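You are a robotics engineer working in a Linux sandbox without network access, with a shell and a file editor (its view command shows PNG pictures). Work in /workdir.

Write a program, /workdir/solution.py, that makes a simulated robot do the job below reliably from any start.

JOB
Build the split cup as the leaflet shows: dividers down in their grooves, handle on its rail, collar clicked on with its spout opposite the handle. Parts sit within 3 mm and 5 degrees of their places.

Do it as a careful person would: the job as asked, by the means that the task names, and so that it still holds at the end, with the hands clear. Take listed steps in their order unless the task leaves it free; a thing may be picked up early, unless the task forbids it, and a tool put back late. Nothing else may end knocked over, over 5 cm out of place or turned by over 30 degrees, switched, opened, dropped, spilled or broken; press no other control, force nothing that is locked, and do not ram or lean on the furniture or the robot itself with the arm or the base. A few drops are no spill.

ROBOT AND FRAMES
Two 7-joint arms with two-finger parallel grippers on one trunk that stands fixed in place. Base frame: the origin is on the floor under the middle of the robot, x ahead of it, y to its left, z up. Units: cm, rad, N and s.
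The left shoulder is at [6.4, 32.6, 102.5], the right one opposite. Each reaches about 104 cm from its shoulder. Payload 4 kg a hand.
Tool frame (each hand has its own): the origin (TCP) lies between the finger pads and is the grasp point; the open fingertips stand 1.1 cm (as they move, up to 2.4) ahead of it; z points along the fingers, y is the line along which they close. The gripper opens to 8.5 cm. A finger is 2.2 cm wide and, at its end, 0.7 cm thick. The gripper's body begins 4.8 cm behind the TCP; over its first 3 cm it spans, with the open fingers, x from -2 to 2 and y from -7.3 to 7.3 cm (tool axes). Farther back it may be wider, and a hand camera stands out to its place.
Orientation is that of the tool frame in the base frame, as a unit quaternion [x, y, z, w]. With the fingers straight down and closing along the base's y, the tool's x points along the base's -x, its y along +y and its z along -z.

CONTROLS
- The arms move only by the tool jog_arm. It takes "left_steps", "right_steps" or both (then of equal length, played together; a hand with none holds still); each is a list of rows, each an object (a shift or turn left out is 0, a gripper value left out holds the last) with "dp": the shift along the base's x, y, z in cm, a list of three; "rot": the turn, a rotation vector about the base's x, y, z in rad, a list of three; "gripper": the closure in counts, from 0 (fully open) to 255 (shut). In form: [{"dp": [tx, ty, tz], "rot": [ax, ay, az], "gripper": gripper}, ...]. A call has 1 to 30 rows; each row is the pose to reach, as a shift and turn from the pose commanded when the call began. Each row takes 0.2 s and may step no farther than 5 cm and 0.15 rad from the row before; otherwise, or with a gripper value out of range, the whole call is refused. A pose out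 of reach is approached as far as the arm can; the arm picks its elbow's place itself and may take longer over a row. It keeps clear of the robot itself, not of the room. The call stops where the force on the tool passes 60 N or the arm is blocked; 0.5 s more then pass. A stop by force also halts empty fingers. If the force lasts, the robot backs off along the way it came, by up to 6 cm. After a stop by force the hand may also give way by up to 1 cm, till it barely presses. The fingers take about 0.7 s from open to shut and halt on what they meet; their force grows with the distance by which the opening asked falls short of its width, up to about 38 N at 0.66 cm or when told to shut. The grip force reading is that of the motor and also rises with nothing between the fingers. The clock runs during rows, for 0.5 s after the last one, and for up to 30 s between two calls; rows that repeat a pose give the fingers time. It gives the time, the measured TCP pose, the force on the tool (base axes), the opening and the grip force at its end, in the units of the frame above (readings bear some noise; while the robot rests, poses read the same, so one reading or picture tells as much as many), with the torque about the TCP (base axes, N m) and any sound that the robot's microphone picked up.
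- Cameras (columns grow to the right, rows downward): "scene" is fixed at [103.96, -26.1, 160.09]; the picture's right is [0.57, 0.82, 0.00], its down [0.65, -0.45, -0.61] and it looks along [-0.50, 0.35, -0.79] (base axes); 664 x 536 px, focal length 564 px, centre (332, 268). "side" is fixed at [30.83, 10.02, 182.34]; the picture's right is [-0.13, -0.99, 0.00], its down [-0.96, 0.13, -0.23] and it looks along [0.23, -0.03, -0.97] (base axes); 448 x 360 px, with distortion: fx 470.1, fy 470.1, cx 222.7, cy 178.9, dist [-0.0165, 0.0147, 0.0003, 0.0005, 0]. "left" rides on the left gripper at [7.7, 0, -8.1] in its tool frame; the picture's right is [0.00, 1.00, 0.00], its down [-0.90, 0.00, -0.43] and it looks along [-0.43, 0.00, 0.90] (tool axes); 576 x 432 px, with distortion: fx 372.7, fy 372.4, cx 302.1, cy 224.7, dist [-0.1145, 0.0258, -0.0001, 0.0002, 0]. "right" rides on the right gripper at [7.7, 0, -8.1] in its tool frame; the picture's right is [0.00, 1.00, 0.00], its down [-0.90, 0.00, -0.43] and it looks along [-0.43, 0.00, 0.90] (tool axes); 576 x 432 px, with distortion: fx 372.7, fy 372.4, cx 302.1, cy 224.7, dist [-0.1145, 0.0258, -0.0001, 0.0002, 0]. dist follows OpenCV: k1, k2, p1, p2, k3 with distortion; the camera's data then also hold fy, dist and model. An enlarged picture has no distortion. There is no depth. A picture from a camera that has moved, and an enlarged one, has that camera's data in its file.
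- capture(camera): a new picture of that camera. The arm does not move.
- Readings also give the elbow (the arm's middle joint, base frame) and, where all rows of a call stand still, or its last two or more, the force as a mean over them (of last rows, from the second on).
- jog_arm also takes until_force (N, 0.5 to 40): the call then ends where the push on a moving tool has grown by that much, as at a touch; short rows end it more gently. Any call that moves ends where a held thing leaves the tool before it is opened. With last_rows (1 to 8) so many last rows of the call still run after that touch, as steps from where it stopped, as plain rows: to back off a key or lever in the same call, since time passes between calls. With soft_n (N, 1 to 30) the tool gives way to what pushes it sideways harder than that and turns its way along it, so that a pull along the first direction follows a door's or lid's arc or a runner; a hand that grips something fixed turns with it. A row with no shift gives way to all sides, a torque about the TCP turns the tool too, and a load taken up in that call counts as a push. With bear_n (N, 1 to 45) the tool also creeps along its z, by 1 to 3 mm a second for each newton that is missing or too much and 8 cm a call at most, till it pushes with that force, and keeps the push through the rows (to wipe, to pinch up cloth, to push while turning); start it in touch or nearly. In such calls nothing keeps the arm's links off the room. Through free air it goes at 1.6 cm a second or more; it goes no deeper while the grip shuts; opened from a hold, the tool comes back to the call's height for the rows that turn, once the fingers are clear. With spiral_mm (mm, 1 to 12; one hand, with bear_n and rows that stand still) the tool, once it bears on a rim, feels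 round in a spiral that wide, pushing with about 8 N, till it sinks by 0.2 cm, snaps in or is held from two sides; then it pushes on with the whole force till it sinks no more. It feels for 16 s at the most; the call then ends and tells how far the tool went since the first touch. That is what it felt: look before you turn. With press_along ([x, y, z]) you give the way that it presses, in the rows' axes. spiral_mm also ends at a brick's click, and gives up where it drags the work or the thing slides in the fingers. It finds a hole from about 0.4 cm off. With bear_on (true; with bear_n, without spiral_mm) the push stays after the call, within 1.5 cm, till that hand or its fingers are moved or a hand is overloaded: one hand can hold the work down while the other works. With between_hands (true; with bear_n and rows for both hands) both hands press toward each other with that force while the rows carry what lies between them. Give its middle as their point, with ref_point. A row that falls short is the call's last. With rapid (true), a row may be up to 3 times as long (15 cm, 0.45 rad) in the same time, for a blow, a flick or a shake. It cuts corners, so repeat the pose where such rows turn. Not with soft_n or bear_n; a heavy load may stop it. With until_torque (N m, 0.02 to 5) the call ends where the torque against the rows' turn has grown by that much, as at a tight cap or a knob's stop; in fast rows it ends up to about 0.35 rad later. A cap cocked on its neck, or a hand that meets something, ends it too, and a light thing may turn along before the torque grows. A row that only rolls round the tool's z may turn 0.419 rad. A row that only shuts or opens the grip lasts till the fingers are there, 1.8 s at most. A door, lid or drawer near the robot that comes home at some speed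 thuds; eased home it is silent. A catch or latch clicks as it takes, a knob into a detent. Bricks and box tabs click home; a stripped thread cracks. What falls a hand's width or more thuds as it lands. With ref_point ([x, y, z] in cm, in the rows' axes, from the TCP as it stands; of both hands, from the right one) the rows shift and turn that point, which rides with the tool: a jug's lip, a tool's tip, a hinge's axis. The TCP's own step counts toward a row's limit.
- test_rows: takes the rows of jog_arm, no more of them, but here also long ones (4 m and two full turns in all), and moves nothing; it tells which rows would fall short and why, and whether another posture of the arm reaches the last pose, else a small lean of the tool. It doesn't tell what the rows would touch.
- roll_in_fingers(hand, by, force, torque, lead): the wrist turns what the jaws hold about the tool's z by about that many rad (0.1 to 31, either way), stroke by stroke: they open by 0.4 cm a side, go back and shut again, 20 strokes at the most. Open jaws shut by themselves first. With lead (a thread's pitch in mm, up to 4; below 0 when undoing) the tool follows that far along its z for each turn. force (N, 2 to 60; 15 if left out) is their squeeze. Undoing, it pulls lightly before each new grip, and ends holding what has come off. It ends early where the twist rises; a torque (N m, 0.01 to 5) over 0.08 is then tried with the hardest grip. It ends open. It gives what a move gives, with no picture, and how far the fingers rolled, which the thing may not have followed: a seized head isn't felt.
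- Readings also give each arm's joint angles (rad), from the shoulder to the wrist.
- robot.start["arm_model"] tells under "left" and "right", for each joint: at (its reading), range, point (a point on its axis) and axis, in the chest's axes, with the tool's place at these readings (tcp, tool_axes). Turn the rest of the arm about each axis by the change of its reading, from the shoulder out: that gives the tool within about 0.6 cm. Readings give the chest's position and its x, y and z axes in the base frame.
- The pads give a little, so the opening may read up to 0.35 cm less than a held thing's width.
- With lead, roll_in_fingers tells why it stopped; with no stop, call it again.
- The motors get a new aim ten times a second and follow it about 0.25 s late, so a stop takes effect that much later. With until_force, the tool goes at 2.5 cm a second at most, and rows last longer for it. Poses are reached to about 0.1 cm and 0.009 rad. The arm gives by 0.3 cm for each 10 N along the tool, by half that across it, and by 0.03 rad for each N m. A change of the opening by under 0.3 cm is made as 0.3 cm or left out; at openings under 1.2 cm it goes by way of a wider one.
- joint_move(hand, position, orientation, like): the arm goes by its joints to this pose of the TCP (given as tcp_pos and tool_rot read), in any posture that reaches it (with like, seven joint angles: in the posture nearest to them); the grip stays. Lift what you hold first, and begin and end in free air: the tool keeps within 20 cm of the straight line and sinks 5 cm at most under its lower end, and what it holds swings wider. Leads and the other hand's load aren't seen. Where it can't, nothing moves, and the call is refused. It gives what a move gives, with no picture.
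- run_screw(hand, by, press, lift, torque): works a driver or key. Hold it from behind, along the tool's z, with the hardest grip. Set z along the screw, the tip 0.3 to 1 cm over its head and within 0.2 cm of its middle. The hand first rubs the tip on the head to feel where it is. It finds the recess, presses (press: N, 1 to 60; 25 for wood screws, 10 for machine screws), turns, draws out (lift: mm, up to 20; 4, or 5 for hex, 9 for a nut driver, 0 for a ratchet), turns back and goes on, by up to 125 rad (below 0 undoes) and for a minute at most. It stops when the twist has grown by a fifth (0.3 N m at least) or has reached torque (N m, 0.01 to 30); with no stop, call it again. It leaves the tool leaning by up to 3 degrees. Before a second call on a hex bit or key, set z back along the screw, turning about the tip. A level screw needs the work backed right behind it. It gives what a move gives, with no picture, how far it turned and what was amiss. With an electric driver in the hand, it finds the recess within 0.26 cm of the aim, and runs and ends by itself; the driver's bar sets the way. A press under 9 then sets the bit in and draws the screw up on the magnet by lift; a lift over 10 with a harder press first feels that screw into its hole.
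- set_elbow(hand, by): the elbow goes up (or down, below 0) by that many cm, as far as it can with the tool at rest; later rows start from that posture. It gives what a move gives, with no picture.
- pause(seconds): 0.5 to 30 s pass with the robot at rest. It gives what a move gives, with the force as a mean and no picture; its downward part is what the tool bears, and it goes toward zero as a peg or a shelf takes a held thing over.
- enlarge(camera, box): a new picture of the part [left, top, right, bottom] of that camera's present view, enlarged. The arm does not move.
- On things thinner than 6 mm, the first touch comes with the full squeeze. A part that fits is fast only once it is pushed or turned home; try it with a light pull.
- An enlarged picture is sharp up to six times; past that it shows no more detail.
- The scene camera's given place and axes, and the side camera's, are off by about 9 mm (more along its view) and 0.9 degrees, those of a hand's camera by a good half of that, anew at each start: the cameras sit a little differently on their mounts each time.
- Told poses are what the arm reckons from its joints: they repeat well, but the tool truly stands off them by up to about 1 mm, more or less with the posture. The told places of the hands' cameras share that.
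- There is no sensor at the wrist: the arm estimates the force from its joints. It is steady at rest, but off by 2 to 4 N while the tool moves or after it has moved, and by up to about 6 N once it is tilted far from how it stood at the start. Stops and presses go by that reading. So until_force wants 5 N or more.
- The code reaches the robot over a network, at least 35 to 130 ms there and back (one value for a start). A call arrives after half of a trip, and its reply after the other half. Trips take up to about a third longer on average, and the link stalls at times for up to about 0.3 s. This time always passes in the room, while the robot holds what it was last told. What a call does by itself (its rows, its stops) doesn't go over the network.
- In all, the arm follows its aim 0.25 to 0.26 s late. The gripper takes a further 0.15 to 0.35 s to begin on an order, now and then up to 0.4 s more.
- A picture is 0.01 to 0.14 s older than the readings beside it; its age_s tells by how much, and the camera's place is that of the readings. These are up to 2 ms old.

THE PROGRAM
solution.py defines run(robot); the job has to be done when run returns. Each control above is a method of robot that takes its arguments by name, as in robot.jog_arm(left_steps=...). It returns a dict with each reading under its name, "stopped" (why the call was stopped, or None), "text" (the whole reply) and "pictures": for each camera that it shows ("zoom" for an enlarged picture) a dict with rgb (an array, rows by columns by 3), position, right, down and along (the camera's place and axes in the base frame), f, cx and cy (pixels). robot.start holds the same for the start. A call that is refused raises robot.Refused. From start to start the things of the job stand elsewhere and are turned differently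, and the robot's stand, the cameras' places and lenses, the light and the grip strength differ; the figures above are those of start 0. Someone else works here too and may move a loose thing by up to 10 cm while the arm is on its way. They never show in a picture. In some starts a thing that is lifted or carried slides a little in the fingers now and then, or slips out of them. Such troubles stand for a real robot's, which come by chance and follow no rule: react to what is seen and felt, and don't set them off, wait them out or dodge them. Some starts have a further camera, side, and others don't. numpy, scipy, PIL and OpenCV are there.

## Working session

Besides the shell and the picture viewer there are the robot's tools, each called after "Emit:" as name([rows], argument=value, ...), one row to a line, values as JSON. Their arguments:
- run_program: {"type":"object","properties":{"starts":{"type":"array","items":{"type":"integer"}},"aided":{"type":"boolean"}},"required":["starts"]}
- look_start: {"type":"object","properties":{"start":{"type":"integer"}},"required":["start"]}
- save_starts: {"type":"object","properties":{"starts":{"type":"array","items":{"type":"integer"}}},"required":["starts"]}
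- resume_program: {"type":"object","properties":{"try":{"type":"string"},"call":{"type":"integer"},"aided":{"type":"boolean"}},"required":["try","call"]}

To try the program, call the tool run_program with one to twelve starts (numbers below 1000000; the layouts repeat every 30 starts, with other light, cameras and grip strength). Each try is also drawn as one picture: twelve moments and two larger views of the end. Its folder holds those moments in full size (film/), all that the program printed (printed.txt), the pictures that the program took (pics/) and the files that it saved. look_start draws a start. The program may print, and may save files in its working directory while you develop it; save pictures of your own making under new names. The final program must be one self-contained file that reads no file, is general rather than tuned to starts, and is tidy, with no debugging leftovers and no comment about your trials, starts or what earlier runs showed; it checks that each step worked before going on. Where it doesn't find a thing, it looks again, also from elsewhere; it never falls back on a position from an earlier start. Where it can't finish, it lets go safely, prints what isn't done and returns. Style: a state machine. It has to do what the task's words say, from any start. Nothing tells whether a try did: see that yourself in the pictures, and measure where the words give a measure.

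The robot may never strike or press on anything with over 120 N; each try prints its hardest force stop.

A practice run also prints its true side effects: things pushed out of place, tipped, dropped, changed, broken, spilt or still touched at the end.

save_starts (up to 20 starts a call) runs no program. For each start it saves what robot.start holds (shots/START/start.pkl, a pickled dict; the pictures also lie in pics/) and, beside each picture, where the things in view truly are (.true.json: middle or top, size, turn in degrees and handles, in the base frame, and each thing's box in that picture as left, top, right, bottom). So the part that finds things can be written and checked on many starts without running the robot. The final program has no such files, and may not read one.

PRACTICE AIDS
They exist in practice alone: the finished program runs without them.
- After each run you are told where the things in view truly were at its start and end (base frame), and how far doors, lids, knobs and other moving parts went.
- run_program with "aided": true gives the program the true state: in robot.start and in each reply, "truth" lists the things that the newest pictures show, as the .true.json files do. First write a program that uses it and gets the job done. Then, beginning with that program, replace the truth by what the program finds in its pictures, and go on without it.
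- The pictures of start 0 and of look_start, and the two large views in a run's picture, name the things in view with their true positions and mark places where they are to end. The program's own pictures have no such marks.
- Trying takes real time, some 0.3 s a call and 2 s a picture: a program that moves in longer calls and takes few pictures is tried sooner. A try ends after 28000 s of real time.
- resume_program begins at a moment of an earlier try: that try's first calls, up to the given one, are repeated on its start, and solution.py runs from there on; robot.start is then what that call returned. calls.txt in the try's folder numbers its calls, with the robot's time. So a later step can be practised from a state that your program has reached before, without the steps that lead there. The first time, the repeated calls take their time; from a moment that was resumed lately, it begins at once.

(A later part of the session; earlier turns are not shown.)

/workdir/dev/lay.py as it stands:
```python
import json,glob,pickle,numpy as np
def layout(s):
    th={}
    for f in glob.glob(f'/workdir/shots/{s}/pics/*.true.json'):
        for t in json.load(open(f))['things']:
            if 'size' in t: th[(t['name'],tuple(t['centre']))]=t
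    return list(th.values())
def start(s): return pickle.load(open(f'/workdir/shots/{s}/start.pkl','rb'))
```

```bash
cd /workdir; ls runs | tail -15; ls runs/053_start113; grep -n "STATE\|route\|plan\|setback" runs/053_start113/notes.txt | head -60; cat dev/phys.py; cat dev/phstat.py
```

```text
050_start21
051_start29
052_start0
053_start103
053_start104
053_start105
053_start106
053_start107
053_start108
053_start109
053_start110
053_start111
053_start112
053_start113
053_start114
calls.txt
film
film.png
notes.txt
pics
printed.txt
rec.pkl
solution.py
1:[0] STATE unfold None t 0.0
2:[2] STATE survey None t 5.3
3:[3] route None
4:[4] route None
5:[7] route None
6:[10] route None
7:[13] route None
8:[16] route None
9:[17] route None
10:[20] route None
11:[23] route None
12:[26] route None
21:[28] STATE calibrate None t 27.6
22:[29] route None
23:[30] route None
24:[32] route None
26:[35] route None
28:[38] route None
30:[41] route None
32:[44] route None
34:[47] route None
36:[50] route None
46:[52] STATE choose None t 57.6
47:[52] STATE plan_cup cup t 57.6
48:[52] STATE approach cup t 57.6
49:[52] plan left 0.12 grasp t [0.   4.34 8.6 ] r [180.  -0.   0.] 0.4 goal [60.45 12.   75.99] yaw -115.0 tilt 0.0 set_down
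50:[54] route None
54:>> setback in approach: the cup has been moved
55:[57] STATE recover cup t 84.3
56:[59] route None
57:[60] STATE survey cup t 89.6
58:[62] route None
59:[65] route None
60:[68] route None
61:[71] route None
62:[72] route None
63:[75] route None
64:[78] route None
65:[81] route None
74:[83] STATE inspect cup t 109.7
75:[84] route None
76:[85] route None
77:[87] route None
78:[90] route None
79:[93] route None
89:[95] STATE choose cup t 127.3
90:[95] STATE plan_cup cup t 127.3
91:[95] STATE approach cup t 127.3
92:[95] plan left 0.13 grasp t [0.   4.34 8.6 ] r [  0. 180.   0.] 0.4 goal [60.45 12.   75.99] yaw -115.0 tilt 0.0 set_down
93:[97] route None
95:[101] STATE pick cup t 146.8
98:[104] STATE set_down cup t 151.9
99:[105] route [[13.2, 13.0, 10.1], [14.9, 10.2, 10.1]]
101:[109] STATE choose cup t 158.9
102:[109] STATE calibrate cup t 158.9
103:[110] route None
104:[112] route None
105:[115] route None
107:[118] route None
109:[121] route None
"""Rough rigid-body drops of one part into a static scene, many at once."""
from world import *
import itertools
def boxes_of(thing):
    return [(np.array(s).min(0),np.array(s).max(0)) for s in thing.shape.solids]
def edge_points(lo,hi,step,thin=0.3):
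    lo,hi=np.array(lo,float),np.array(hi,float); m=(hi-lo)<thin; c=(lo+hi)/2
    lo=np.where(m,c,lo+R0); hi=np.where(m,c,hi-R0); P=[]
    for ax in range(3):
        o=[a for a in range(3) if a!=ax]
        for u,v in itertools.product((lo[o[0]],hi[o[0]]),(lo[o[1]],hi[o[1]])):
            t=np.linspace(lo[ax],hi[ax],int(np.ceil((hi[ax]-lo[ax])/step))+1); p=np.zeros((len(t),3)); p[:,ax]=t; p[:,o[0]]=u; p[:,o[1]]=v; P.append(p)
    return np.unique(np.vstack(P).round(4),axis=0)
R0=0.11
def scene(job,part):
    b=job.bench; B=[]; Q=[]
    def add(f,lo,hi,step=None):
        lo,hi=np.array(lo,float),np.array(hi,float); B.append((f@pose((lo+hi)/2),(hi-lo)/2))
        if step: Q.append(apply(f,edge_points(lo,hi,step)))
    add(np.eye(4),(b.edge,-90,70),(140,90,76)); Q.append(np.c_[np.full(400,b.edge+R0),np.linspace(-50,70,400),np.full(400,76-R0)])
    for f in job.boards: add(f,(-12,-9,-3),(12,9,0.9),0.35)
    for f in b.slots: add(f,(-2.2,-1.1,-2),(2.2,1.1,2.4),0.2)
    n,o=b.leaflet; add(pose((-(o+n[2]*76)/n[0],job.cup.frame[1,3],76),(0,math.asin(n[2]),0)),(0,-21,-3),(4,21,30))
    for t in b.dividers+[b.handle]:
        if t is not part:
            for lo,hi in (boxes_of(t) if t in b.dividers else [(t.box.min(0),t.box.max(0))]): add(t.frame,lo,hi,0.2)
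    for a in np.arange(16)*math.pi/8:
        add(job.cup.frame@spin(z=a),(4.12,-0.89,-1),(4.46,0.89,8.5))
        if part is b.handle: add(b.collar.frame@spin(z=a),(4.1,-0.9,-1),(4.6,0.9,2.6))
    t=np.linspace(0,2*math.pi,140); Q.append(apply(job.cup.frame,np.c_[4.35*np.cos(t),4.35*np.sin(t),0*t+8.39]))
    Q=np.vstack(Q); Q=Q[Q[:,2]>75.8]
    return np.array([f for f,_ in B]),np.array([h for _,h in B]),Q
def sdf(p,h):
    q=np.abs(p)-h; o=np.maximum(q,0); d=np.sqrt((o*o).sum(-1)); m=q.max(-1)
    n=np.where((m>0)[:,None],o/np.maximum(d,1e-9)[:,None],q==m[:,None])*np.sign(p)
    return np.where(m>0,d,m),n
def cross(a,b): return np.stack([a[:,1]*b[:,2]-a[:,2]*b[:,1],a[:,2]*b[:,0]-a[:,0]*b[:,2],a[:,0]*b[:,1]-a[:,1]*b[:,0]],1)
def drop(job,part,frames,vel,rng,T=1.1,dt=2e-4):
    F,H,Q=scene(job,part); own=boxes_of(part) if part in job.bench.dividers else [(np.array((-0.45,-1.04,0)),np.array((0.52,1.04,5))),(np.array((0.3,-0.8,0.06)),np.array((3.78,0.8,4.94)))]
    S=np.vstack([rng.uniform(lo,hi,(int(np.prod(hi-lo)*400),3)) for lo,hi in boxes_of(part)]); com=S.mean(0); com[1]=0; S=S-com
    I=np.eye(3)*(S*S).sum(1).mean()-S.T@S/len(S); I=np.diag(I).copy()
    P=np.vstack([edge_points(lo,hi,1.0 if part in job.bench.dividers else 2.0) for lo,hi in own])-com
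    OC=np.array([(lo+hi)/2-com for lo,hi in own]); OH=np.array([(hi-lo)/2 for lo,hi in own])
    N=len(frames); Rm=np.array([f[:3,:3] for f in frames]); x=np.array([apply(f,com) for f in frames]); v=np.array(vel,float)+rng.normal(0,1.5,(N,3)); w=rng.normal(0,0.7,(N,3))
    mu=rng.uniform(0.4,0.9,N); zeta=rng.uniform(0.25,0.6,N); om=700; live=np.ones(N,bool); calm=np.zeros(N)
    for outer in range(int(T/dt/12)):
        calm=np.where(np.linalg.norm(v,axis=1)+5*np.linalg.norm(w,axis=1)<1.2,calm+1,0); live&=(x[:,2]>66)&(calm<40); L=np.flatnonzero(live)
        if not len(L): break
        v[~live]=0; w[~live]=0; mar=(0.15+(np.linalg.norm(v,axis=1)+7*np.linalg.norm(w,axis=1))*dt*16)[L]
        W=np.einsum('nij,pj->npi',Rm[L],P)+x[L,None]
        cl=np.einsum('bji,nbj->nbi',F[:,:3,:3],x[L,None]-F[:,:3,3]); ni,bi=np.nonzero((np.abs(cl)-H).max(-1)<8)
        loc=(W[ni]-F[bi,None,:3,3])@F[bi,:3,:3]; k,pi=np.nonzero((np.abs(loc)-H[bi,None]).max(-1)<mar[ni,None]+R0); n1,b1,p1=L[ni[k]],bi[k],P[pi]
        FR,Ft,Hh=F[b1,:3,:3],F[b1,:3,3],H[b1]
        loc=(Q[None]-x[L,None])@Rm[L]; ni,qi=np.nonzero(np.abs(loc[...,1])<OH[:,1].max()+mar[:,None]+R0)
        k,oi=np.nonzero((np.abs(loc[ni,qi][:,None]-OC)-OH).max(-1)<mar[ni,None]+R0); n2,q2,oc,oh=L[ni[k]],Q[qi[k]],OC[oi],OH[oi]
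        nn=np.r_[n1,n2]
        for _ in range(12):
            r1=np.einsum('kij,kj->ki',Rm[n1],p1); d1,m1=sdf(np.einsum('kji,kj->ki',FR,r1+x[n1]-Ft),Hh); m1=np.einsum('kij,kj->ki',FR,m1)
            r2=q2-x[n2]; R2=Rm[n2]; d2,m2=sdf(np.einsum('kji,kj->ki',R2,r2)-oc,oh); m2=-np.einsum('kij,kj->ki',R2,m2)
            pen=R0-np.r_[d1,d2]; a=pen>0; n=nn[a]; r=np.vstack([r1,r2])[a]; m=np.vstack([m1,m2])[a]; pen=pen[a]
            u=v[n]+cross(w[n],r); un=(u*m).sum(1); ut=u-un[:,None]*m; cnt=np.bincount(n,minlength=N)[n]
            fn=np.maximum(0,om*om*pen-2*zeta[n]*om*un)/cnt
            f=fn[:,None]*m-ut*np.minimum(mu[n]*fn/np.maximum(np.sqrt((ut*ut).sum(1)),1e-9),1100/cnt)[:,None]; tq=cross(r,f)
            Fs=np.stack([np.bincount(n,f[:,i],N) for i in range(3)],1); Ts=np.stack([np.bincount(n,tq[:,i],N) for i in range(3)],1)
            v+=dt*(Fs-UP*981)*live[:,None]; wb=np.einsum('nji,nj->ni',Rm,w); wb+=dt*(np.einsum('nji,nj->ni',Rm,Ts)-cross(wb,wb*I))/I; w=np.einsum('nij,nj->ni',Rm,wb)
            x+=dt*v; Rm=Rot.from_rotvec(w*dt).as_matrix()@Rm
    out=[]
    for R_,c in zip(Rm,x):
        f=np.eye(4); f[:3,:3]=R_; f[:3,3]=c-R_@com; out.append(f)
    return out
if __name__=='__main__':
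    import pickle,time
    res=[]; rng=np.random.default_rng(1); N=int(os.environ.get('N',30))
    for n in map(int,sys.argv[2:]):
        job=world(n); b=job.bench; line=f'{n} cup +{job.cup.frame[0,3]-b.edge:.1f}:'; t0=time.time()
        for k,p in enumerate(b.parts[:5]):
            pl=job.plan_seating(p,b.arms)
            if pl:
                rows=carry(job,p,pl); idx=rng.integers(1,len(rows),N)
                out=drop(job,p,[rows[i] for i in idx],[(rows[i][:3,3]-rows[i-1][:3,3])*5 for i in idx],rng)
                res+=[dict(n=n,k=k,cup=job.cup.frame,rows=len(rows),at=rows[i],rest=f,edge=b.edge) for i,f in zip(idx,out)]
                line+=f' {sum(apply(f,p.middle)[2]<75 for f in out)}/{N}'
            seat(job,p)
        print(line,round(time.time()-t0),'s',flush=True); pickle.dump(res,open(sys.argv[1],'wb'))
from world import *
import pickle
np.set_printoptions(suppress=True,precision=1,linewidth=170)
R=sum((pickle.load(open(f,'rb')) for f in sys.argv[1:]),[]); parts=world(0).bench.parts
for r in R:
    p=parts[r['k']]; r['c']=apply(r['rest'],p.middle); r['c0']=apply(r['at'],p.middle); r['floor']=r['c'][2]<75; r['x']=r['c0'][0]-r['edge']; r['z']=r['at'][2,3]-76
    r['tilt']=math.degrees(math.acos(np.clip(r['rest'][2,2],-1,1)))
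for name,ks in(('div',range(4)),('handle',[4])):
    S=[r for r in R if r['k'] in ks]; print(name,len(S),'floor',np.mean([r['floor'] for r in S]).round(3),'weighted',np.average([r['floor'] for r in S],weights=[r['rows'] for r in S]).round(3),'rows',np.mean([r['rows'] for r in S]).round(1),[np.mean([r['floor'] for r in S if r['k']==k]).round(3).item() for k in ks])
    for z0,z1 in((0,7.5),(7.5,30)):
        print(' z',z0,[f"{x}:{sum(r['floor'] for r in S if x<=r['x']<x+1 and z0<=r['z']<z1)}/{sum(1 for r in S if x<=r['x']<x+1 and z0<=r['z']<z1)}" for x in range(2,15)])
    d=[np.linalg.norm((r['c']-r['c0'])[:2]) for r in S if not r['floor']]; print(' moved pct',np.percentile(d,[10,25,50,75,90,99]),'tilt',np.histogram([r['tilt'] for r in S if not r['floor']],[0,5,30,60,85,95,181])[0])
```

```bash
cd /workdir; grep -n "STATE\|route \[\|plan\|setback" runs/053_start113/notes.txt | sed -n 20,75p | cut -c1-260; cat runs/053_start113/printed.txt | head -8; cat dev/world.py; cat dev/drops.py
```

```text
102:[109] STATE calibrate cup t 158.9
120:[135] STATE choose cup t 185.7
121:[135] STATE locate teal divider t 185.7
127:[146] STATE approach teal divider t 209.7
128:[146] plan left 0.07 grasp t [-0.   0.  10.7] r [  0. 180.   0.] 0.22 goal [61.31 11.66 76.43] yaw 64.9 tilt 0.0 align
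131:[152] STATE pick teal divider t 215.7
135:>> setback in pick: the teal divider has slipped out of the fingers
136:[155] STATE recover teal divider t 221.5
138:[158] STATE survey teal divider t 225.7
155:[181] STATE inspect teal divider t 248.4
172:[195] STATE choose teal divider t 267.5
173:[195] STATE locate teal divider t 267.5
177:[201] STATE approach teal divider t 287.8
178:[201] plan left 0.07 grasp t [ 0.   0.  10.7] r [180.   0.   0.] 0.22 goal [61.4  11.59 76.4 ] yaw -115.3 tilt 0.0 align
181:[206] STATE pick teal divider t 293.6
184:[210] STATE align teal divider t 300.9
185:[211] route [[8.5, 26.6, 16.7], [8.5, 26.6, 18.7], [11.9, 11.6, 24.2], [11.9, 11.6, 22.2]]
191:[224] STATE insert teal divider t 316.9
194:[229] STATE check teal divider t 328.1
199:[235] STATE choose teal divider t 334.7
200:[235] STATE locate teal divider t 334.7
204:[241] STATE approach teal divider t 338.6
205:[241] plan left 0.33 grasp t [-0.   0.  10.7] r [  0. 180.   0.] 0.22 goal [59.72 12.41 76.38] yaw 65.3 tilt 0.0 align
208:[246] STATE pick teal divider t 344.0
211:[249] STATE align teal divider t 349.9
212:[250] route [[16.1, 38.7, 16.7], [11.9, 38.7, 16.7], [12.6, 23.1, 16.7], [12.6, 23.1, 22.2], [10.3, 12.4, 22.2]]
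218:[266] STATE insert teal divider t 370.1
221:[271] STATE check teal divider t 381.4
226:[276] STATE choose teal divider t 385.9
227:[276] STATE locate pink divider t 385.9
231:[282] STATE approach pink divider t 391.1
232:[282] plan left 0.42 grasp t [-0.   0.  10.7] r [  0. 180.   0.] 0.22 goal [63.18 10.82 76.41] yaw 65.5 tilt 0.0 align
235:[287] STATE pick pink divider t 396.9
238:[290] STATE align pink divider t 403.2
239:[291] route [[7.6, 38.2, 16.7], [11.8, 38.2, 16.7], [11.3, 21.6, 16.7], [11.3, 21.6, 25.2], [13.7, 10.8, 25.2], [13.7, 10.8, 22.2]]
242:>> setback in align: the pink divider has slipped out of the fingers
243:[293] STATE recover pink divider t 409.2
245:[297] STATE survey pink divider t 413.5
260:[321] STATE inspect pink divider t 436.6
275:[334] STATE choose pink divider t 454.3
276:[334] STATE locate pink divider t 454.3
281:[340] STATE approach pink divider t 479.3
282:[340] plan left 0.48 grasp t [ 0.   0.  10.7] r [180.   0.   0.] 0.22 goal [63.22 10.83 76.39] yaw 65.3 tilt 0.0 align
285:[346] STATE pick pink divider t 492.5
288:[350] STATE align pink divider t 500.1
289:[351] route [[16.7, 27.1, 16.7], [16.7, 27.1, 18.7], [13.8, 10.8, 24.2], [13.8, 10.8, 22.2]]
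295:[365] STATE insert pink divider t 516.4
298:[370] STATE check pink divider t 527.5
303:[376] STATE choose pink divider t 532.9
304:[376] STATE locate pink divider t 532.9
313:>> setback in locate: the pink divider is not where it was
314:[391] STATE recover pink divider t 560.8
316:[394] STATE survey pink divider t 570.1
330:[420] STATE inspect pink divider t 594.0
344:[433] STATE choose pink divider t 612.0
345:[433] STATE locate pink divider t 612.0
setback in approach: the cup has been moved
setback in pick: the teal divider has slipped out of the fingers
setback in align: the pink divider has slipped out of the fingers
setback in locate: the pink divider is not where it was
setback in locate: the pink divider is not where it was
setback in locate: the pink divider is not where it was
setback in locate: the pink divider was not found
setback in locate: the pink divider was not found
"""A Job for each layout, built from the saved truth, with a kinematic stand-in for the robot."""
import os; os.environ['OMP_NUM_THREADS']=os.environ['OPENBLAS_NUM_THREADS']='1'
import sys,math,numpy as np; sys.path.insert(0,'/workdir/dev')
from replay import load
from lay import start,layout
from scipy.spatial.transform import Rotation as Rot
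G=load(); G['note']=lambda *a:None
pose,shift,spin,apply,inverse,rad,UP=[G[k] for k in 'pose shift spin apply inverse rad UP'.split()]
class Refused(Exception): pass
class Fake:
    Refused=Refused
    def __init__(s,n):
        s.start=start(n); s.r={k:v for k,v in s.start.items() if k not in('pictures','arm_model')}; s.r.update(text='',stopped=None); s.rows=[]
    def place(s,arm,f):
        h=arm.name; s.r={**s.r,h+'_tcp_pos':f[:3,3],h+'_tool_rot':Rot.from_matrix(f[:3,:3]).as_quat(),h+'_elbow':arm.limbs(f)[0],h+'_joint angles':[0]*6+[arm.side*arm.posture(f)[2]]}
        arm.link.readings=s.r
    def joint_move(s,hand,position,orientation,like):
        s.place(s.arms[hand],G['tool_down'](position,0)); return s.r
    def test_rows(s,**k): return {'text':'every row is in reach'}
    def set_elbow(s,**k): return s.r
    def jog_arm(s,**k):
        for h in('left','right'):
            a=s.arms[h]; f0=a.frame
            for row in k.get(h+'_steps',[]):
                f=pose(turn=row.get('rot',(0,0,0)))@f0; f[:3,3]=f0[:3,3]+row.get('dp',0); s.rows.append(f)
                if 'gripper' in row: s.r={**s.r,h+'_finger_gap':float(np.interp(-row['gripper'],(-255,-240,-200,-100,0),(0,0.56,1.85,5.24,8.52)))}
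            if h+'_steps' in k: s.place(a,f)
        return s.r
def world(n):
    L=layout(n); g=lambda k:[t for t in L if k in t['name']]
    R=Fake(n); job=G['Job'](R); b=job.bench; R.arms={a.name:a for a in b.arms}; job.R=R
    D=[t for t in g('divider') if 'stand' not in t['name']]; c=np.mean([t['centre'] for t in D],0)
    b.table=76.0; b.edge=round((c[0]-12-44)/5)*5+44.1; foot=b.edge+23.4
    nrm=np.array([-0.87,0,0.493]); b.leaflet=(nrm,-nrm@[foot,0,76])
    cup=g('white split')[0]; b.set_cup(pose([*cup['centre'][:2],76],UP*rad(cup['yaw'])))
    B=g('parts board'); B=(B[0]['centre'][:2],B[0]['yaw']) if B else ([b.edge+12.5,c[1]-47],-90)
    job.boards=[pose([c[0]-0.25,c[1],76],UP*rad(D[0]['yaw'])),pose([*B[0],76],UP*rad(B[1]))]
    b.grid=G['Grid']((b.edge,-60),(foot,60),0.5); P=np.stack([b.grid.x,b.grid.y,0*b.grid.x],-1)
    b.wood=np.any([(np.abs(apply(inverse(f),P)[...,:2])<(12.1,9.1)).all(-1) for f in job.boards],0)
    for col in('teal','pink'):
        for p,t in zip([d for d in b.dividers if d.tint==col],sorted(g(col),key=lambda t:t['centre'][0])): p.frame=pose([*t['centre'][:2],76.9],UP*rad(t['yaw']))
    b.slots=[d.frame.copy() for d in b.dividers]
    h=g('handle')[0]; b.handle.frame=shift(*h['centre'][:2])@b.handle.resting(spin(z=rad(h['yaw']))@spin(x=rad(90*(h['centre'][2]<78.3))),h['foot_top_z'][0])
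    h=g('collar')[0]; b.collar.frame=shift(*h['centre'][:2])@b.collar.resting(spin(z=rad(h['yaw']+180)),76.9)
    job.calibrated=list(b.arms); job.thing=job.cup; park(job)
    job.plan_cup(); b.set_cup(job.cup.seat)
    return job
def park(job):
    for a in job.bench.arms:
        a.load=None; a.aim=job.bench.parking(a); job.R.place(a,a.aim); a.grip(8.52)
def take(job,part,plan):
    """Puts the fake arm where it is after the pick."""
    b,a=job.bench,plan.arm; a.grip(plan.grasp.width)
    a.load,a.grasp,a.taken_from,a.least_gap,a.in_hand=part,plan.grasp,part.frame,0,inverse(plan.grasp.held)
    a.aim=shift(z=b.lift_height(part,part.frame))@part.frame@plan.grasp.frame; job.R.place(a,a.aim); part.frame=a.aim@a.in_hand
def carry(job,part,plan):
    """The part's poses, row by row, on its way to the seat."""
    job.thing,job.plan=part,plan; f0=part.frame; take(job,part,plan); a=plan.arm; job.R.rows=[a.aim]
    try: job.bench.travel(a,job.over_seat(part.entry+G['ABOVE'])@inverse(a.in_hand)); return [f@a.in_hand for f in job.R.rows]
    finally: part.frame=f0; park(job)
def seat(job,part): part.seated=True; job.bench.set_cup(job.cup.frame)
if __name__=='__main__':
    for n in map(int,sys.argv[1:]) if len(sys.argv)>1 else range(30):
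        job=world(n); b=job.bench; out=f"{n:2d} edge {b.edge:.0f} cup +{job.cup.frame[0,3]-b.edge:.1f} y {job.cup.frame[1,3]:.0f} {job.plan.cost:.1f}|"
        for p in b.parts:
            pl=job.plan_seating(p,b.arms)
            if pl:
                try: rows=carry(job,p,pl); x=[f[0,3]-b.edge for f in rows]; out+=f" {pl.arm.name[0]}{pl.cost:.1f} w{pl.grasp.width:.1f} n{len(rows)} x{np.mean(x):.0f}|"
                except G['Setback']: out+=' NOWAY|'
            else: out+=' NONE|'
            seat(job,p)
        try: job.plan_press()
        except G['Setback']: out+=' NOPRESS'
        print(out,flush=True)
import glob,re,pickle,sys,numpy as np
NM={'teal':'wide teal divider','pink':'narrow pink divider','handle':'purple cup handle','collar':'grey spout collar'}
for d in sorted(glob.glob('/workdir/runs/0[2-9]*')):
    try: notes=open(d+'/notes.txt').read(); start,log=pickle.load(open(d+'/rec.pkl','rb'))
    except: continue
    e=re.findall(r'edge ([\d.]+)',notes)
    for m in re.finditer(r'setback in (\w+): the (\w+) [a-z ]*slipped out[^\n]*\n\[(\d+)\] STATE',notes):
        n=int(m[3]); r=next(r for _,_,r in log[:n][::-1] if isinstance(r,dict) and 't' in r)
        pl=re.findall(r'plan (left|right) \S+ grasp t \[(.*?)\]',notes[:m.start()])[-1]; arm=pl[0]
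        inj='INJECTED' in notes[max(0,m.start()-300):m.start()]
        T=lambda k:[t for t in next((r['truth'] for _,_,r in log[:k][::-1] if isinstance(r,dict) and r.get('truth')),[]) if t['name']==NM[m[2]]]
        p=np.array(r[arm+'_tcp_pos']); a=T(n); b=T(n+30)
        if not a or len(a)!=len(b): print(d[-11:],m[1],m[2],'lost', (p-(float(e[-1]),0,76)).round(1)); continue
        i=int(np.argmin([np.linalg.norm((np.array(t['centre'])-p)[:2]) for t in a])); c=np.array(b[i]['centre'])
        print(d[-11:],'inj' if inj else 'nat',m[1],m[2],'gz',pl[1].split()[2],'tcp',(p-(float(e[-1]),0,76)).round(1),'moved',(c-p)[:2].round(1),'z',round(c[2]-76,1),'tilt',b[i].get('tilt'))
```

View /workdir/runs/053_start113/film.png

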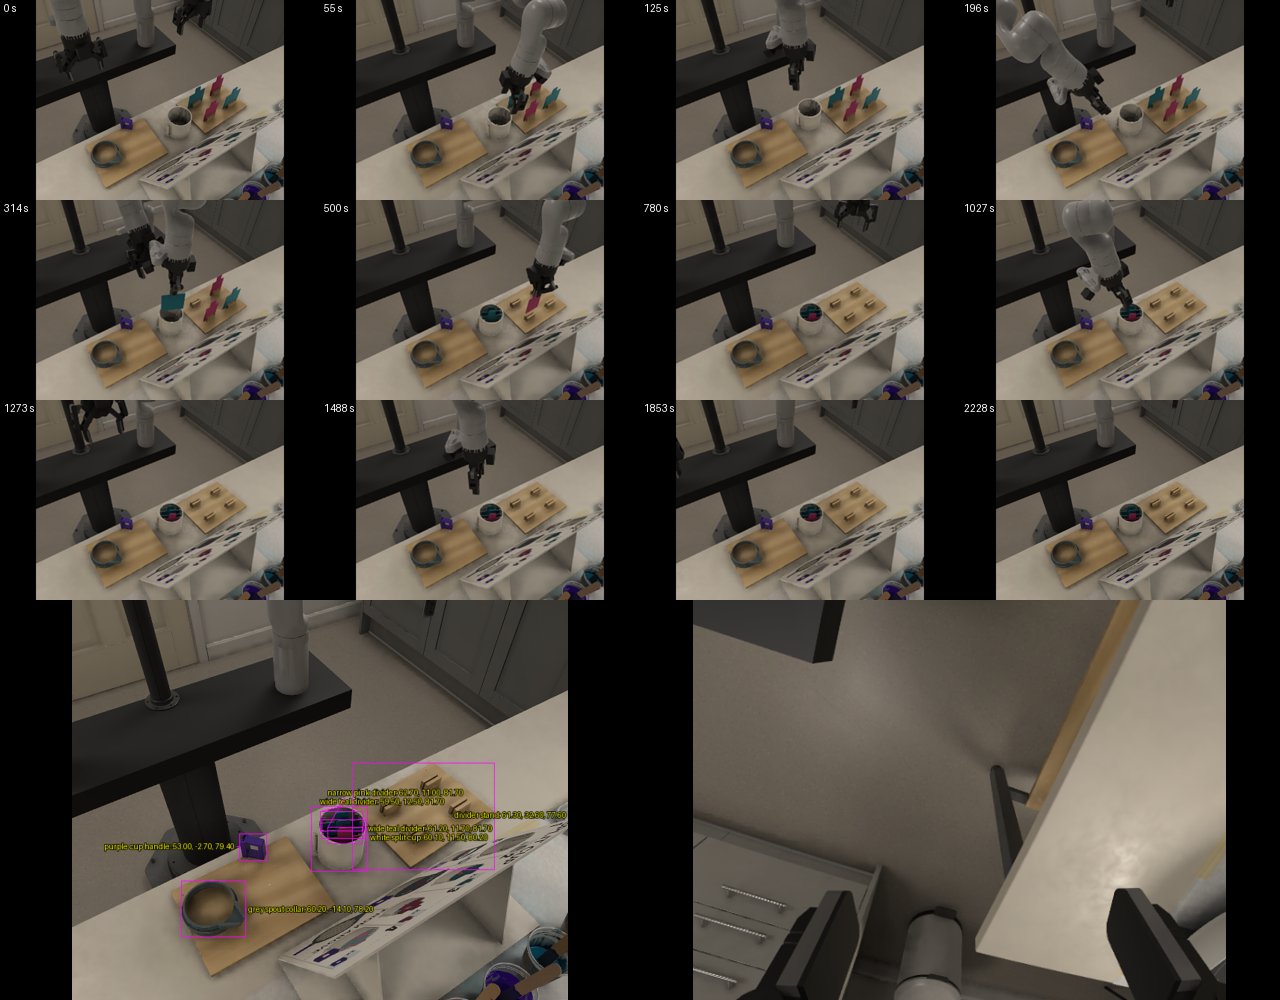

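Emit:
run_program(starts=[115,116,117,118,119,120,121,122,123,124,125,126])

```text
start 115: the program ran to its end; ended at 606 s after 420 calls; force stops 0; side effects: none; picture: runs/054_start115/film.png
truly, at the start (base frame, cm): white split cup middle [64.1, 16.3, 80.2], turned 37.0 degrees; narrow pink divider middle [56.3, 45.3, 82.2], turned -84.0 degrees; wide teal divider middle [57.5, 33.8, 82.2], turned -84.0 degrees; wide teal divider middle [64.7, 46.2, 82.2], turned -84.0 degrees; narrow pink divider middle [66.0, 34.7, 82.2], turned -84.0 degrees; purple cup handle middle [57.5, 2.2, 79.4], turned 166.0 degrees; grey spout collar middle [55.3, -16.4, 78.2], turned 164.0 degrees; cup parts board middle [61.6, -9.6, 76.4], turned -89.0 degrees
truly, at the end (base frame, cm): white split cup middle [59.5, 14.8, 80.2], turned -115.0 degrees; narrow pink divider middle [62.1, 14.2, 81.7], turned -115.0 degrees; wide teal divider middle [60.6, 14.9, 81.7], turned -115.0 degrees; wide teal divider middle [58.9, 15.6, 81.7], turned -115.0 degrees; narrow pink divider middle [57.5, 16.4, 81.7], turned -115.0 degrees; purple cup handle middle [56.9, 9.2, 79.9], turned -115.0 degrees; grey spout collar middle [60.2, 16.2, 84.6], turned -116.0 degrees; divider stand middle [60.9, 39.9, 77.6], turned -84.0 degrees
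setback in check: the collar is not seen in its place
the split cup is built

start 116: the program ran to its end; ended at 650 s after 442 calls; force stops 0; side effects: none; picture: runs/054_start116/film.png
truly, at the start (base frame, cm): white split cup middle [69.6, 4.4, 80.2], turned 103.0 degrees; narrow pink divider middle [61.6, 30.3, 82.2], turned -87.0 degrees; wide teal divider middle [62.2, 18.7, 82.2], turned -87.0 degrees; wide teal divider middle [70.1, 30.8, 82.2], turned -87.0 degrees; narrow pink divider middle [70.7, 19.2, 82.2], turned -87.0 degrees; purple cup handle middle [69.7, -11.3, 79.4], turned 164.0 degrees; grey spout collar middle [61.0, -22.5, 78.2], turned 1.0 degrees; divider stand middle [65.9, 24.7, 77.6], turned -87.0 degrees; cup parts board middle [67.2, -20.5, 76.4], turned -90.0 degrees
truly, at the end (base frame, cm): white split cup middle [65.5, 1.9, 80.2], turned -113.0 degrees; narrow pink divider middle [68.1, 1.4, 81.7], turned -113.0 degrees; wide teal divider middle [66.5, 2.0, 81.7], turned -113.0 degrees; wide teal divider middle [64.9, 2.8, 81.7], turned -113.0 degrees; narrow pink divider middle [63.3, 3.4, 81.7], turned -113.0 degrees; purple cup handle middle [63.2, -3.9, 79.9], turned -113.0 degrees; grey spout collar middle [66.1, 3.3, 84.6], turned -114.0 degrees
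truly, parts that move: kitchen scale tare button slides from 0 (shut) to 2 (open) mm: -0 at the start, -0 to -0 on the way, -0 at the end
setback in align: the teal divider has slipped out of the fingers
the split cup is built

start 117: the program ran to its end; ended at 572 s after 381 calls; force stops 0; side effects: none; picture: runs/054_start117/film.png
truly, at the start (base frame, cm): white split cup middle [60.9, 16.9, 80.2], turned -179.0 degrees; narrow pink divider middle [51.1, 42.8, 82.2], turned -91.0 degrees; wide teal divider middle [50.9, 31.2, 82.2], turned -91.0 degrees; wide teal divider middle [59.6, 42.6, 82.2], turned -91.0 degrees; narrow pink divider middle [59.4, 31.0, 82.2], turned -91.0 degrees; purple cup handle middle [56.5, -1.3, 79.4], turned -151.0 degrees; grey spout collar middle [60.1, -15.1, 78.2], turned -80.0 degrees; divider stand middle [55.0, 36.9, 77.6], turned -91.0 degrees; split cup leaflet middle [77.5, 17.0, 89.5], turned -90.0 degrees; cup parts board middle [55.6, -8.5, 76.4], turned -87.0 degrees
truly, at the end (base frame, cm): white split cup middle [54.8, 11.5, 80.2], turned -115.0 degrees; narrow pink divider middle [57.5, 10.9, 81.7], turned -115.0 degrees; wide teal divider middle [56.0, 11.7, 81.7], turned -115.0 degrees; wide teal divider middle [54.3, 12.4, 81.7], turned -115.0 degrees; narrow pink divider middle [52.8, 13.1, 81.7], turned -115.0 degrees; purple cup handle middle [52.3, 5.8, 79.9], turned -115.0 degrees; grey spout collar middle [55.5, 12.8, 84.6], turned -115.0 degrees; divider stand middle [55.0, 36.9, 77.6], turned -91.0 degrees
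truly, parts that move: kitchen scale tare button slides from 0 (shut) to 2 (open) mm: -0 at the start, -0 to -0 on the way, -0 at the end
the split cup is built

start 118: the program ran to its end; ended at 926 s after 575 calls; force stops 0; side effects: none; picture: runs/054_start118/film.png
truly, at the start (base frame, cm): white split cup middle [67.0, 15.9, 80.2], turned 173.0 degrees; narrow pink divider middle [62.0, 44.3, 82.2], turned -86.0 degrees; wide teal divider middle [62.8, 32.7, 82.2], turned -86.0 degrees; wide teal divider middle [70.5, 44.9, 82.2], turned -86.0 degrees; narrow pink divider middle [71.3, 33.3, 82.2], turned -86.0 degrees; purple cup handle middle [71.1, 3.1, 79.4], turned 159.0 degrees; grey spout collar middle [67.8, -17.8, 78.2], turned -170.0 degrees; divider stand middle [66.4, 38.8, 77.6], turned -86.0 degrees
truly, at the end (base frame, cm): white split cup middle [59.4, 10.8, 80.2], turned -115.0 degrees; narrow pink divider middle [61.9, 10.2, 81.7], turned -115.0 degrees; wide teal divider middle [60.4, 10.9, 81.7], turned -115.0 degrees; wide teal divider middle [58.8, 11.8, 81.7], turned 65.0 degrees; narrow pink divider middle [57.2, 12.4, 81.7], turned 65.0 degrees; purple cup handle middle [56.8, 5.2, 79.9], turned -115.0 degrees; grey spout collar middle [60.0, 12.2, 84.6], turned -114.0 degrees; divider stand middle [66.4, 38.8, 77.6], turned -86.0 degrees
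truly, parts that move: kitchen scale tare button slides from 0 (shut) to 2 (open) mm: -0 at the start, -0 to -0 on the way, -0 at the end
setback in align: the teal divider has slipped out of the fingers
setback in align: the pink divider has slipped out of the fingers
the split cup is built

start 119: the program ran to its end; ended at 675 s after 436 calls; force stops 0; side effects: none; picture: runs/054_start119/film.png
truly, at the start (base frame, cm): white split cup middle [72.1, 4.0, 80.2], turned -78.0 degrees; narrow pink divider middle [66.5, 32.1, 82.2], turned -90.0 degrees; wide teal divider middle [66.4, 20.5, 82.2], turned -90.0 degrees; wide teal divider middle [75.0, 32.0, 82.2], turned -90.0 degrees; narrow pink divider middle [74.9, 20.4, 82.2], turned -90.0 degrees; purple cup handle middle [63.2, -20.5, 79.4], turned 76.0 degrees; grey spout collar middle [71.9, -33.0, 78.1], turned -164.0 degrees; cup parts board middle [72.2, -20.5, 76.4], turned -90.0 degrees
truly, at the end (base frame, cm): white split cup middle [67.6, -0.4, 80.2], turned -115.0 degrees; narrow pink divider middle [70.2, -1.1, 81.7], turned -115.0 degrees; wide teal divider middle [68.7, -0.3, 81.7], turned -115.0 degrees; wide teal divider middle [67.1, 0.5, 81.7], turned -115.0 degrees; narrow pink divider middle [65.5, 1.2, 81.7], turned -115.0 degrees; purple cup handle middle [65.1, -6.1, 79.9], turned -115.0 degrees; grey spout collar middle [68.2, 0.9, 84.6], turned -115.0 degrees
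truly, parts that move: kitchen scale tare button slides from 0 (shut) to 2 (open) mm: -0 at the start, -0 to -0 on the way, -0 at the end
setback in align: the collar has slipped out of the fingers
the split cup is built

start 120: the program ran to its end; ended at 514 s after 375 calls; force stops 0; side effects: none; picture: runs/054_start120/film.png
truly, at the start (base frame, cm): white split cup middle [65.1, 11.1, 80.2], turned -109.0 degrees; narrow pink divider middle [57.2, 42.4, 82.2], turned -90.0 degrees; wide teal divider middle [57.1, 30.8, 82.2], turned -90.0 degrees; wide teal divider middle [65.7, 42.4, 82.2], turned -90.0 degrees; narrow pink divider middle [65.6, 30.8, 82.2], turned -90.0 degrees; purple cup handle middle [55.7, -16.7, 79.4], turned -80.0 degrees; grey spout collar middle [67.2, -19.9, 78.2], turned -25.0 degrees; divider stand middle [61.1, 36.6, 77.6], turned -90.0 degrees; cup parts board middle [59.7, -12.1, 76.4], turned -89.0 degrees; split cup leaflet middle [82.5, 12.0, 89.5], turned -90.0 degrees
truly, at the end (base frame, cm): white split cup middle [60.7, 6.3, 80.2], turned -112.0 degrees; narrow pink divider middle [63.3, 5.8, 81.7], turned -112.0 degrees; wide teal divider middle [61.7, 6.4, 81.7], turned -112.0 degrees; wide teal divider middle [60.0, 7.2, 81.7], turned -112.0 degrees; narrow pink divider middle [58.5, 7.8, 81.7], turned -112.0 degrees; purple cup handle middle [58.4, 0.6, 79.9], turned -112.0 degrees; grey spout collar middle [61.2, 7.7, 84.6], turned -111.0 degrees; divider stand middle [61.1, 36.6, 77.6], turned -90.0 degrees
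truly, parts that move: kitchen scale tare button slides from 0 (shut) to 2 (open) mm: -0 at the start, -0 to -0 on the way, -0 at the end
the split cup is built

start 121: the program ran to its end; ended at 640 s after 429 calls; force stops 0; side effects: none; picture: runs/054_start121/film.png
truly, at the start (base frame, cm): white split cup middle [62.2, 8.4, 80.2], turned 125.0 degrees; narrow pink divider middle [56.8, 37.5, 82.2], turned -87.0 degrees; wide teal divider middle [57.3, 25.9, 82.2], turned -87.0 degrees; wide teal divider middle [65.3, 37.9, 82.2], turned -87.0 degrees; narrow pink divider middle [65.8, 26.3, 82.2], turned -87.0 degrees; purple cup handle middle [67.8, -6.9, 79.4], turned -40.0 degrees; grey spout collar middle [63.2, -25.9, 78.2], turned 71.0 degrees; cup parts board middle [61.2, -17.3, 76.4], turned -89.0 degrees
truly, at the end (base frame, cm): white split cup middle [59.6, 3.4, 80.2], turned -112.0 degrees; narrow pink divider middle [62.2, 2.9, 81.7], turned -112.0 degrees; wide teal divider middle [60.7, 3.5, 81.7], turned -112.0 degrees; wide teal divider middle [59.0, 4.3, 81.7], turned -112.0 degrees; narrow pink divider middle [57.4, 4.8, 81.7], turned -112.0 degrees; purple cup handle middle [57.3, -2.4, 79.9], turned -112.0 degrees; grey spout collar middle [60.1, 4.8, 84.6], turned -110.0 degrees; divider stand middle [61.1, 31.9, 77.6], turned -87.0 degrees
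truly, parts that move: kitchen scale tare button slides from 0 (shut) to 2 (open) mm: -0 at the start, -0 to -0 on the way, -0 at the end
setback in approach: the cup has been moved
the split cup is built

start 122: the program ran to its end; ended at 946 s after 586 calls; force stops 0; side effects: none; picture: runs/054_start122/film.png
truly, at the start (base frame, cm): white split cup middle [71.4, 17.1, 80.2], turned -87.0 degrees; narrow pink divider middle [61.6, 47.2, 82.2], turned -87.0 degrees; wide teal divider middle [62.3, 35.6, 82.2], turned -87.0 degrees; wide teal divider middle [70.1, 47.7, 82.2], turned -87.0 degrees; narrow pink divider middle [70.8, 36.1, 82.2], turned -87.0 degrees; purple cup handle middle [58.2, 4.8, 79.4], turned -134.0 degrees; grey spout collar middle [69.5, -14.0, 78.2], turned -88.0 degrees; divider stand middle [65.9, 41.6, 77.6], turned -87.0 degrees; cup parts board middle [66.3, -4.1, 76.4], turned -85.0 degrees
truly, at the end (base frame, cm): white split cup middle [59.4, 12.2, 80.2], turned -115.0 degrees; narrow pink divider middle [62.0, 11.6, 81.7], turned -115.0 degrees; wide teal divider middle [58.8, 13.2, 81.7], turned -115.0 degrees; wide teal divider middle [60.5, 12.4, 81.7], turned -115.0 degrees; narrow pink divider middle [57.3, 13.9, 81.7], turned -115.0 degrees; purple cup handle middle [56.8, 6.7, 79.9], turned -115.0 degrees; grey spout collar middle [60.0, 13.6, 84.6], turned -115.0 degrees; divider stand middle [65.9, 41.6, 77.6], turned -87.0 degrees
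setback in align: the teal divider has slipped out of the fingers
setback in approach: the teal divider has been moved
the split cup is built

start 123: the program ran to its end; ended at 862 s after 574 calls; force stops 0; side effects: none; picture: runs/054_start123/film.png
truly, at the start (base frame, cm): white split cup middle [68.0, -4.8, 80.2], turned 143.0 degrees; narrow pink divider middle [61.2, 27.2, 82.2], turned -91.0 degrees; wide teal divider middle [61.0, 15.6, 82.2], turned -91.0 degrees; wide teal divider middle [69.7, 27.1, 82.2], turned -91.0 degrees; narrow pink divider middle [69.5, 15.5, 82.2], turned -91.0 degrees; purple cup handle middle [61.6, -19.1, 79.4], turned 23.0 degrees; grey spout collar middle [70.2, -37.2, 78.2], turned 134.0 degrees; cup parts board middle [66.1, -26.6, 76.4], turned -94.0 degrees
truly, at the end (base frame, cm): white split cup middle [65.3, -0.5, 80.2], turned -113.0 degrees; narrow pink divider middle [68.0, -0.9, 81.7], turned 67.0 degrees; wide teal divider middle [66.4, -0.2, 81.7], turned -113.0 degrees; wide teal divider middle [64.7, 0.5, 81.7], turned -113.0 degrees; narrow pink divider middle [63.2, 1.1, 81.7], turned -113.0 degrees; purple cup handle middle [62.9, -6.2, 79.9], turned -113.0 degrees; grey spout collar middle [66.0, 0.9, 84.6], turned -114.0 degrees
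truly, parts that move: kitchen scale tare button slides from 0 (shut) to 2 (open) mm: -0 at the start, -0 to -0 on the way, -0 at the end
setback in approach: the cup has been moved
setback in insert: the teal divider has slipped out of the fingers
setback in align: the pink divider has slipped out of the fingers
setback in align: the handle has slid too far in the fingers
the split cup is built

start 124: the program ran to its end; ended at 547 s after 380 calls; force stops 0; side effects: none; picture: runs/054_start124/film.png
truly, at the start (base frame, cm): white split cup middle [64.5, 11.3, 80.2], turned -29.0 degrees; narrow pink divider middle [56.1, 39.6, 82.2], turned -86.0 degrees; wide teal divider middle [56.9, 28.0, 82.2], turned -86.0 degrees; wide teal divider middle [64.6, 40.2, 82.2], turned -86.0 degrees; narrow pink divider middle [65.4, 28.6, 82.2], turned -86.0 degrees; purple cup handle middle [60.0, -4.7, 79.4], turned 141.0 degrees; grey spout collar middle [64.0, -19.5, 78.2], turned 73.0 degrees; divider stand middle [60.5, 34.1, 77.6], turned -86.0 degrees; cup parts board middle [60.2, -10.3, 76.4], turned -89.0 degrees; split cup leaflet middle [82.5, 12.0, 89.5], turned -90.0 degrees
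truly, at the end (base frame, cm): white split cup middle [59.8, 8.8, 80.2], turned -114.0 degrees; narrow pink divider middle [62.3, 8.2, 81.7], turned -114.0 degrees; wide teal divider middle [60.9, 9.0, 81.7], turned -114.0 degrees; wide teal divider middle [59.2, 9.8, 81.7], turned -114.0 degrees; narrow pink divider middle [57.6, 10.4, 81.7], turned -114.0 degrees; purple cup handle middle [57.3, 3.2, 79.9], turned -114.0 degrees; grey spout collar middle [60.4, 10.2, 84.6], turned -115.0 degrees; divider stand middle [60.6, 34.1, 77.6], turned -86.0 degrees
the split cup is built

start 125: the program ran to its end; ended at 874 s after 573 calls; force stops 0; side effects: none; picture: runs/054_start125/film.png
truly, at the start (base frame, cm): white split cup middle [75.0, 18.3, 80.2], turned -112.0 degrees; narrow pink divider middle [67.7, 45.6, 82.2], turned -95.0 degrees; wide teal divider middle [66.8, 34.0, 82.2], turned -95.0 degrees; wide teal divider middle [76.2, 44.9, 82.2], turned -95.0 degrees; narrow pink divider middle [75.3, 33.3, 82.2], turned -95.0 degrees; purple cup handle middle [74.3, 3.9, 79.4], turned -171.0 degrees; grey spout collar middle [74.9, -17.7, 78.2], turned -154.0 degrees; divider stand middle [71.3, 39.5, 77.6], turned -95.0 degrees
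truly, at the end (base frame, cm): white split cup middle [68.4, 15.3, 80.2], turned -115.0 degrees; narrow pink divider middle [71.0, 14.8, 81.7], turned -115.0 degrees; wide teal divider middle [69.4, 15.5, 81.7], turned -115.0 degrees; wide teal divider middle [67.8, 16.2, 81.7], turned 65.0 degrees; narrow pink divider middle [66.3, 17.0, 81.7], turned -115.0 degrees; purple cup handle middle [65.9, 9.7, 79.9], turned -114.0 degrees; grey spout collar middle [69.0, 16.7, 84.6], turned -115.0 degrees
setback in align: the teal divider has slipped out of the fingers
setback in align: the teal divider has slipped out of the fingers
setback in align: the pink divider has slipped out of the fingers
the split cup is built

start 126: the program ran to its end; ended at 566 s after 384 calls; force stops 0; side effects: none; picture: runs/054_start126/film.png
truly, at the start (base frame, cm): white split cup middle [64.5, 13.9, 80.2], turned -92.0 degrees; narrow pink divider middle [58.2, 40.3, 82.2], turned -90.0 degrees; wide teal divider middle [58.2, 28.7, 82.2], turned -90.0 degrees; wide teal divider middle [66.7, 40.3, 82.2], turned -90.0 degrees; narrow pink divider middle [66.7, 28.7, 82.2], turned -90.0 degrees; purple cup handle middle [60.1, 0.1, 79.4], turned -13.0 degrees; grey spout collar middle [63.5, -12.7, 78.2], turned 3.0 degrees; divider stand middle [62.2, 34.5, 77.6], turned -90.0 degrees; spinner switch middle [75.8, -66.0, 78.4], turned to -12.0 degrees (shut -12.0, open 12.0); kitchen scale tare button middle [78.9, -45.5, 78.1], slid to -0.0 (shut 0.0, open 0.2)
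truly, at the end (base frame, cm): white split cup middle [60.2, 13.6, 80.2], turned -114.0 degrees; narrow pink divider middle [62.7, 13.1, 81.7], turned -114.0 degrees; wide teal divider middle [61.2, 13.8, 81.7], turned -114.0 degrees; wide teal divider middle [59.6, 14.6, 81.7], turned -114.0 degrees; narrow pink divider middle [58.1, 15.2, 81.7], turned -114.0 degrees; purple cup handle middle [57.7, 8.0, 79.9], turned -114.0 degrees; grey spout collar middle [60.8, 15.0, 84.6], turned -114.0 degrees; divider stand middle [62.2, 34.5, 77.6], turned -90.0 degrees
truly, parts that move: spinner switch turns from -12 (shut) to 12 (open) degrees: -12 at the start, -12 to -12 on the way, -12 at the end; kitchen scale tare button slides from 0 (shut) to 2 (open) mm: -0 at the start, -0 to -0 on the way, -0 at the end
the split cup is built
```

```bash
cd /workdir; cmp solution.py bak/tidy_r.py && cmp solution.py runs/054_start126/solution.py && echo same; for d in runs/054_*; do echo "== $d"; cat $d/printed.txt; done; ls runs/054_start115 runs/054_start115/film; head -5 runs/054_start115/calls.txt | cut -c1-300; grep -n "open(\|note(\|truth\|pickle\|start [0-9]\|trial\|debug" solution.py
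```

```text
same
== runs/054_start115
setback in check: the collar is not seen in its place
the split cup is built
== runs/054_start116
setback in align: the teal divider has slipped out of the fingers
the split cup is built
== runs/054_start117
the split cup is built
== runs/054_start118
setback in align: the teal divider has slipped out of the fingers
setback in align: the pink divider has slipped out of the fingers
the split cup is built
== runs/054_start119
setback in align: the collar has slipped out of the fingers
the split cup is built
== runs/054_start120
the split cup is built
== runs/054_start121
setback in approach: the cup has been moved
the split cup is built
== runs/054_start122
setback in align: the teal divider has slipped out of the fingers
setback in approach: the teal divider has been moved
the split cup is built
== runs/054_start123
setback in approach: the cup has been moved
setback in insert: the teal divider has slipped out of the fingers
setback in align: the pink divider has slipped out of the fingers
setback in align: the handle has slid too far in the fingers
the split cup is built
== runs/054_start124
the split cup is built
== runs/054_start125
setback in align: the teal divider has slipped out of the fingers
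setback in align: the teal divider has slipped out of the fingers
setback in align: the pink divider has slipped out of the fingers
the split cup is built
== runs/054_start126
the split cup is built
runs/054_start115:
calls.txt
film
film.png
pics
printed.txt
solution.py

runs/054_start115/film:
00_0s.png
01_24s.png
02_52s.png
03_94s.png
04_120s.png
05_155s.png
06_201s.png
07_252s.png
08_314s.png
09_393s.png
10_487s.png
11_606s.png
1 2.4 s joint_move
2 5.3 s joint_move
3 5.5 s test_rows
4 5.5 s test_rows
5 8.3 s jog_arm
```

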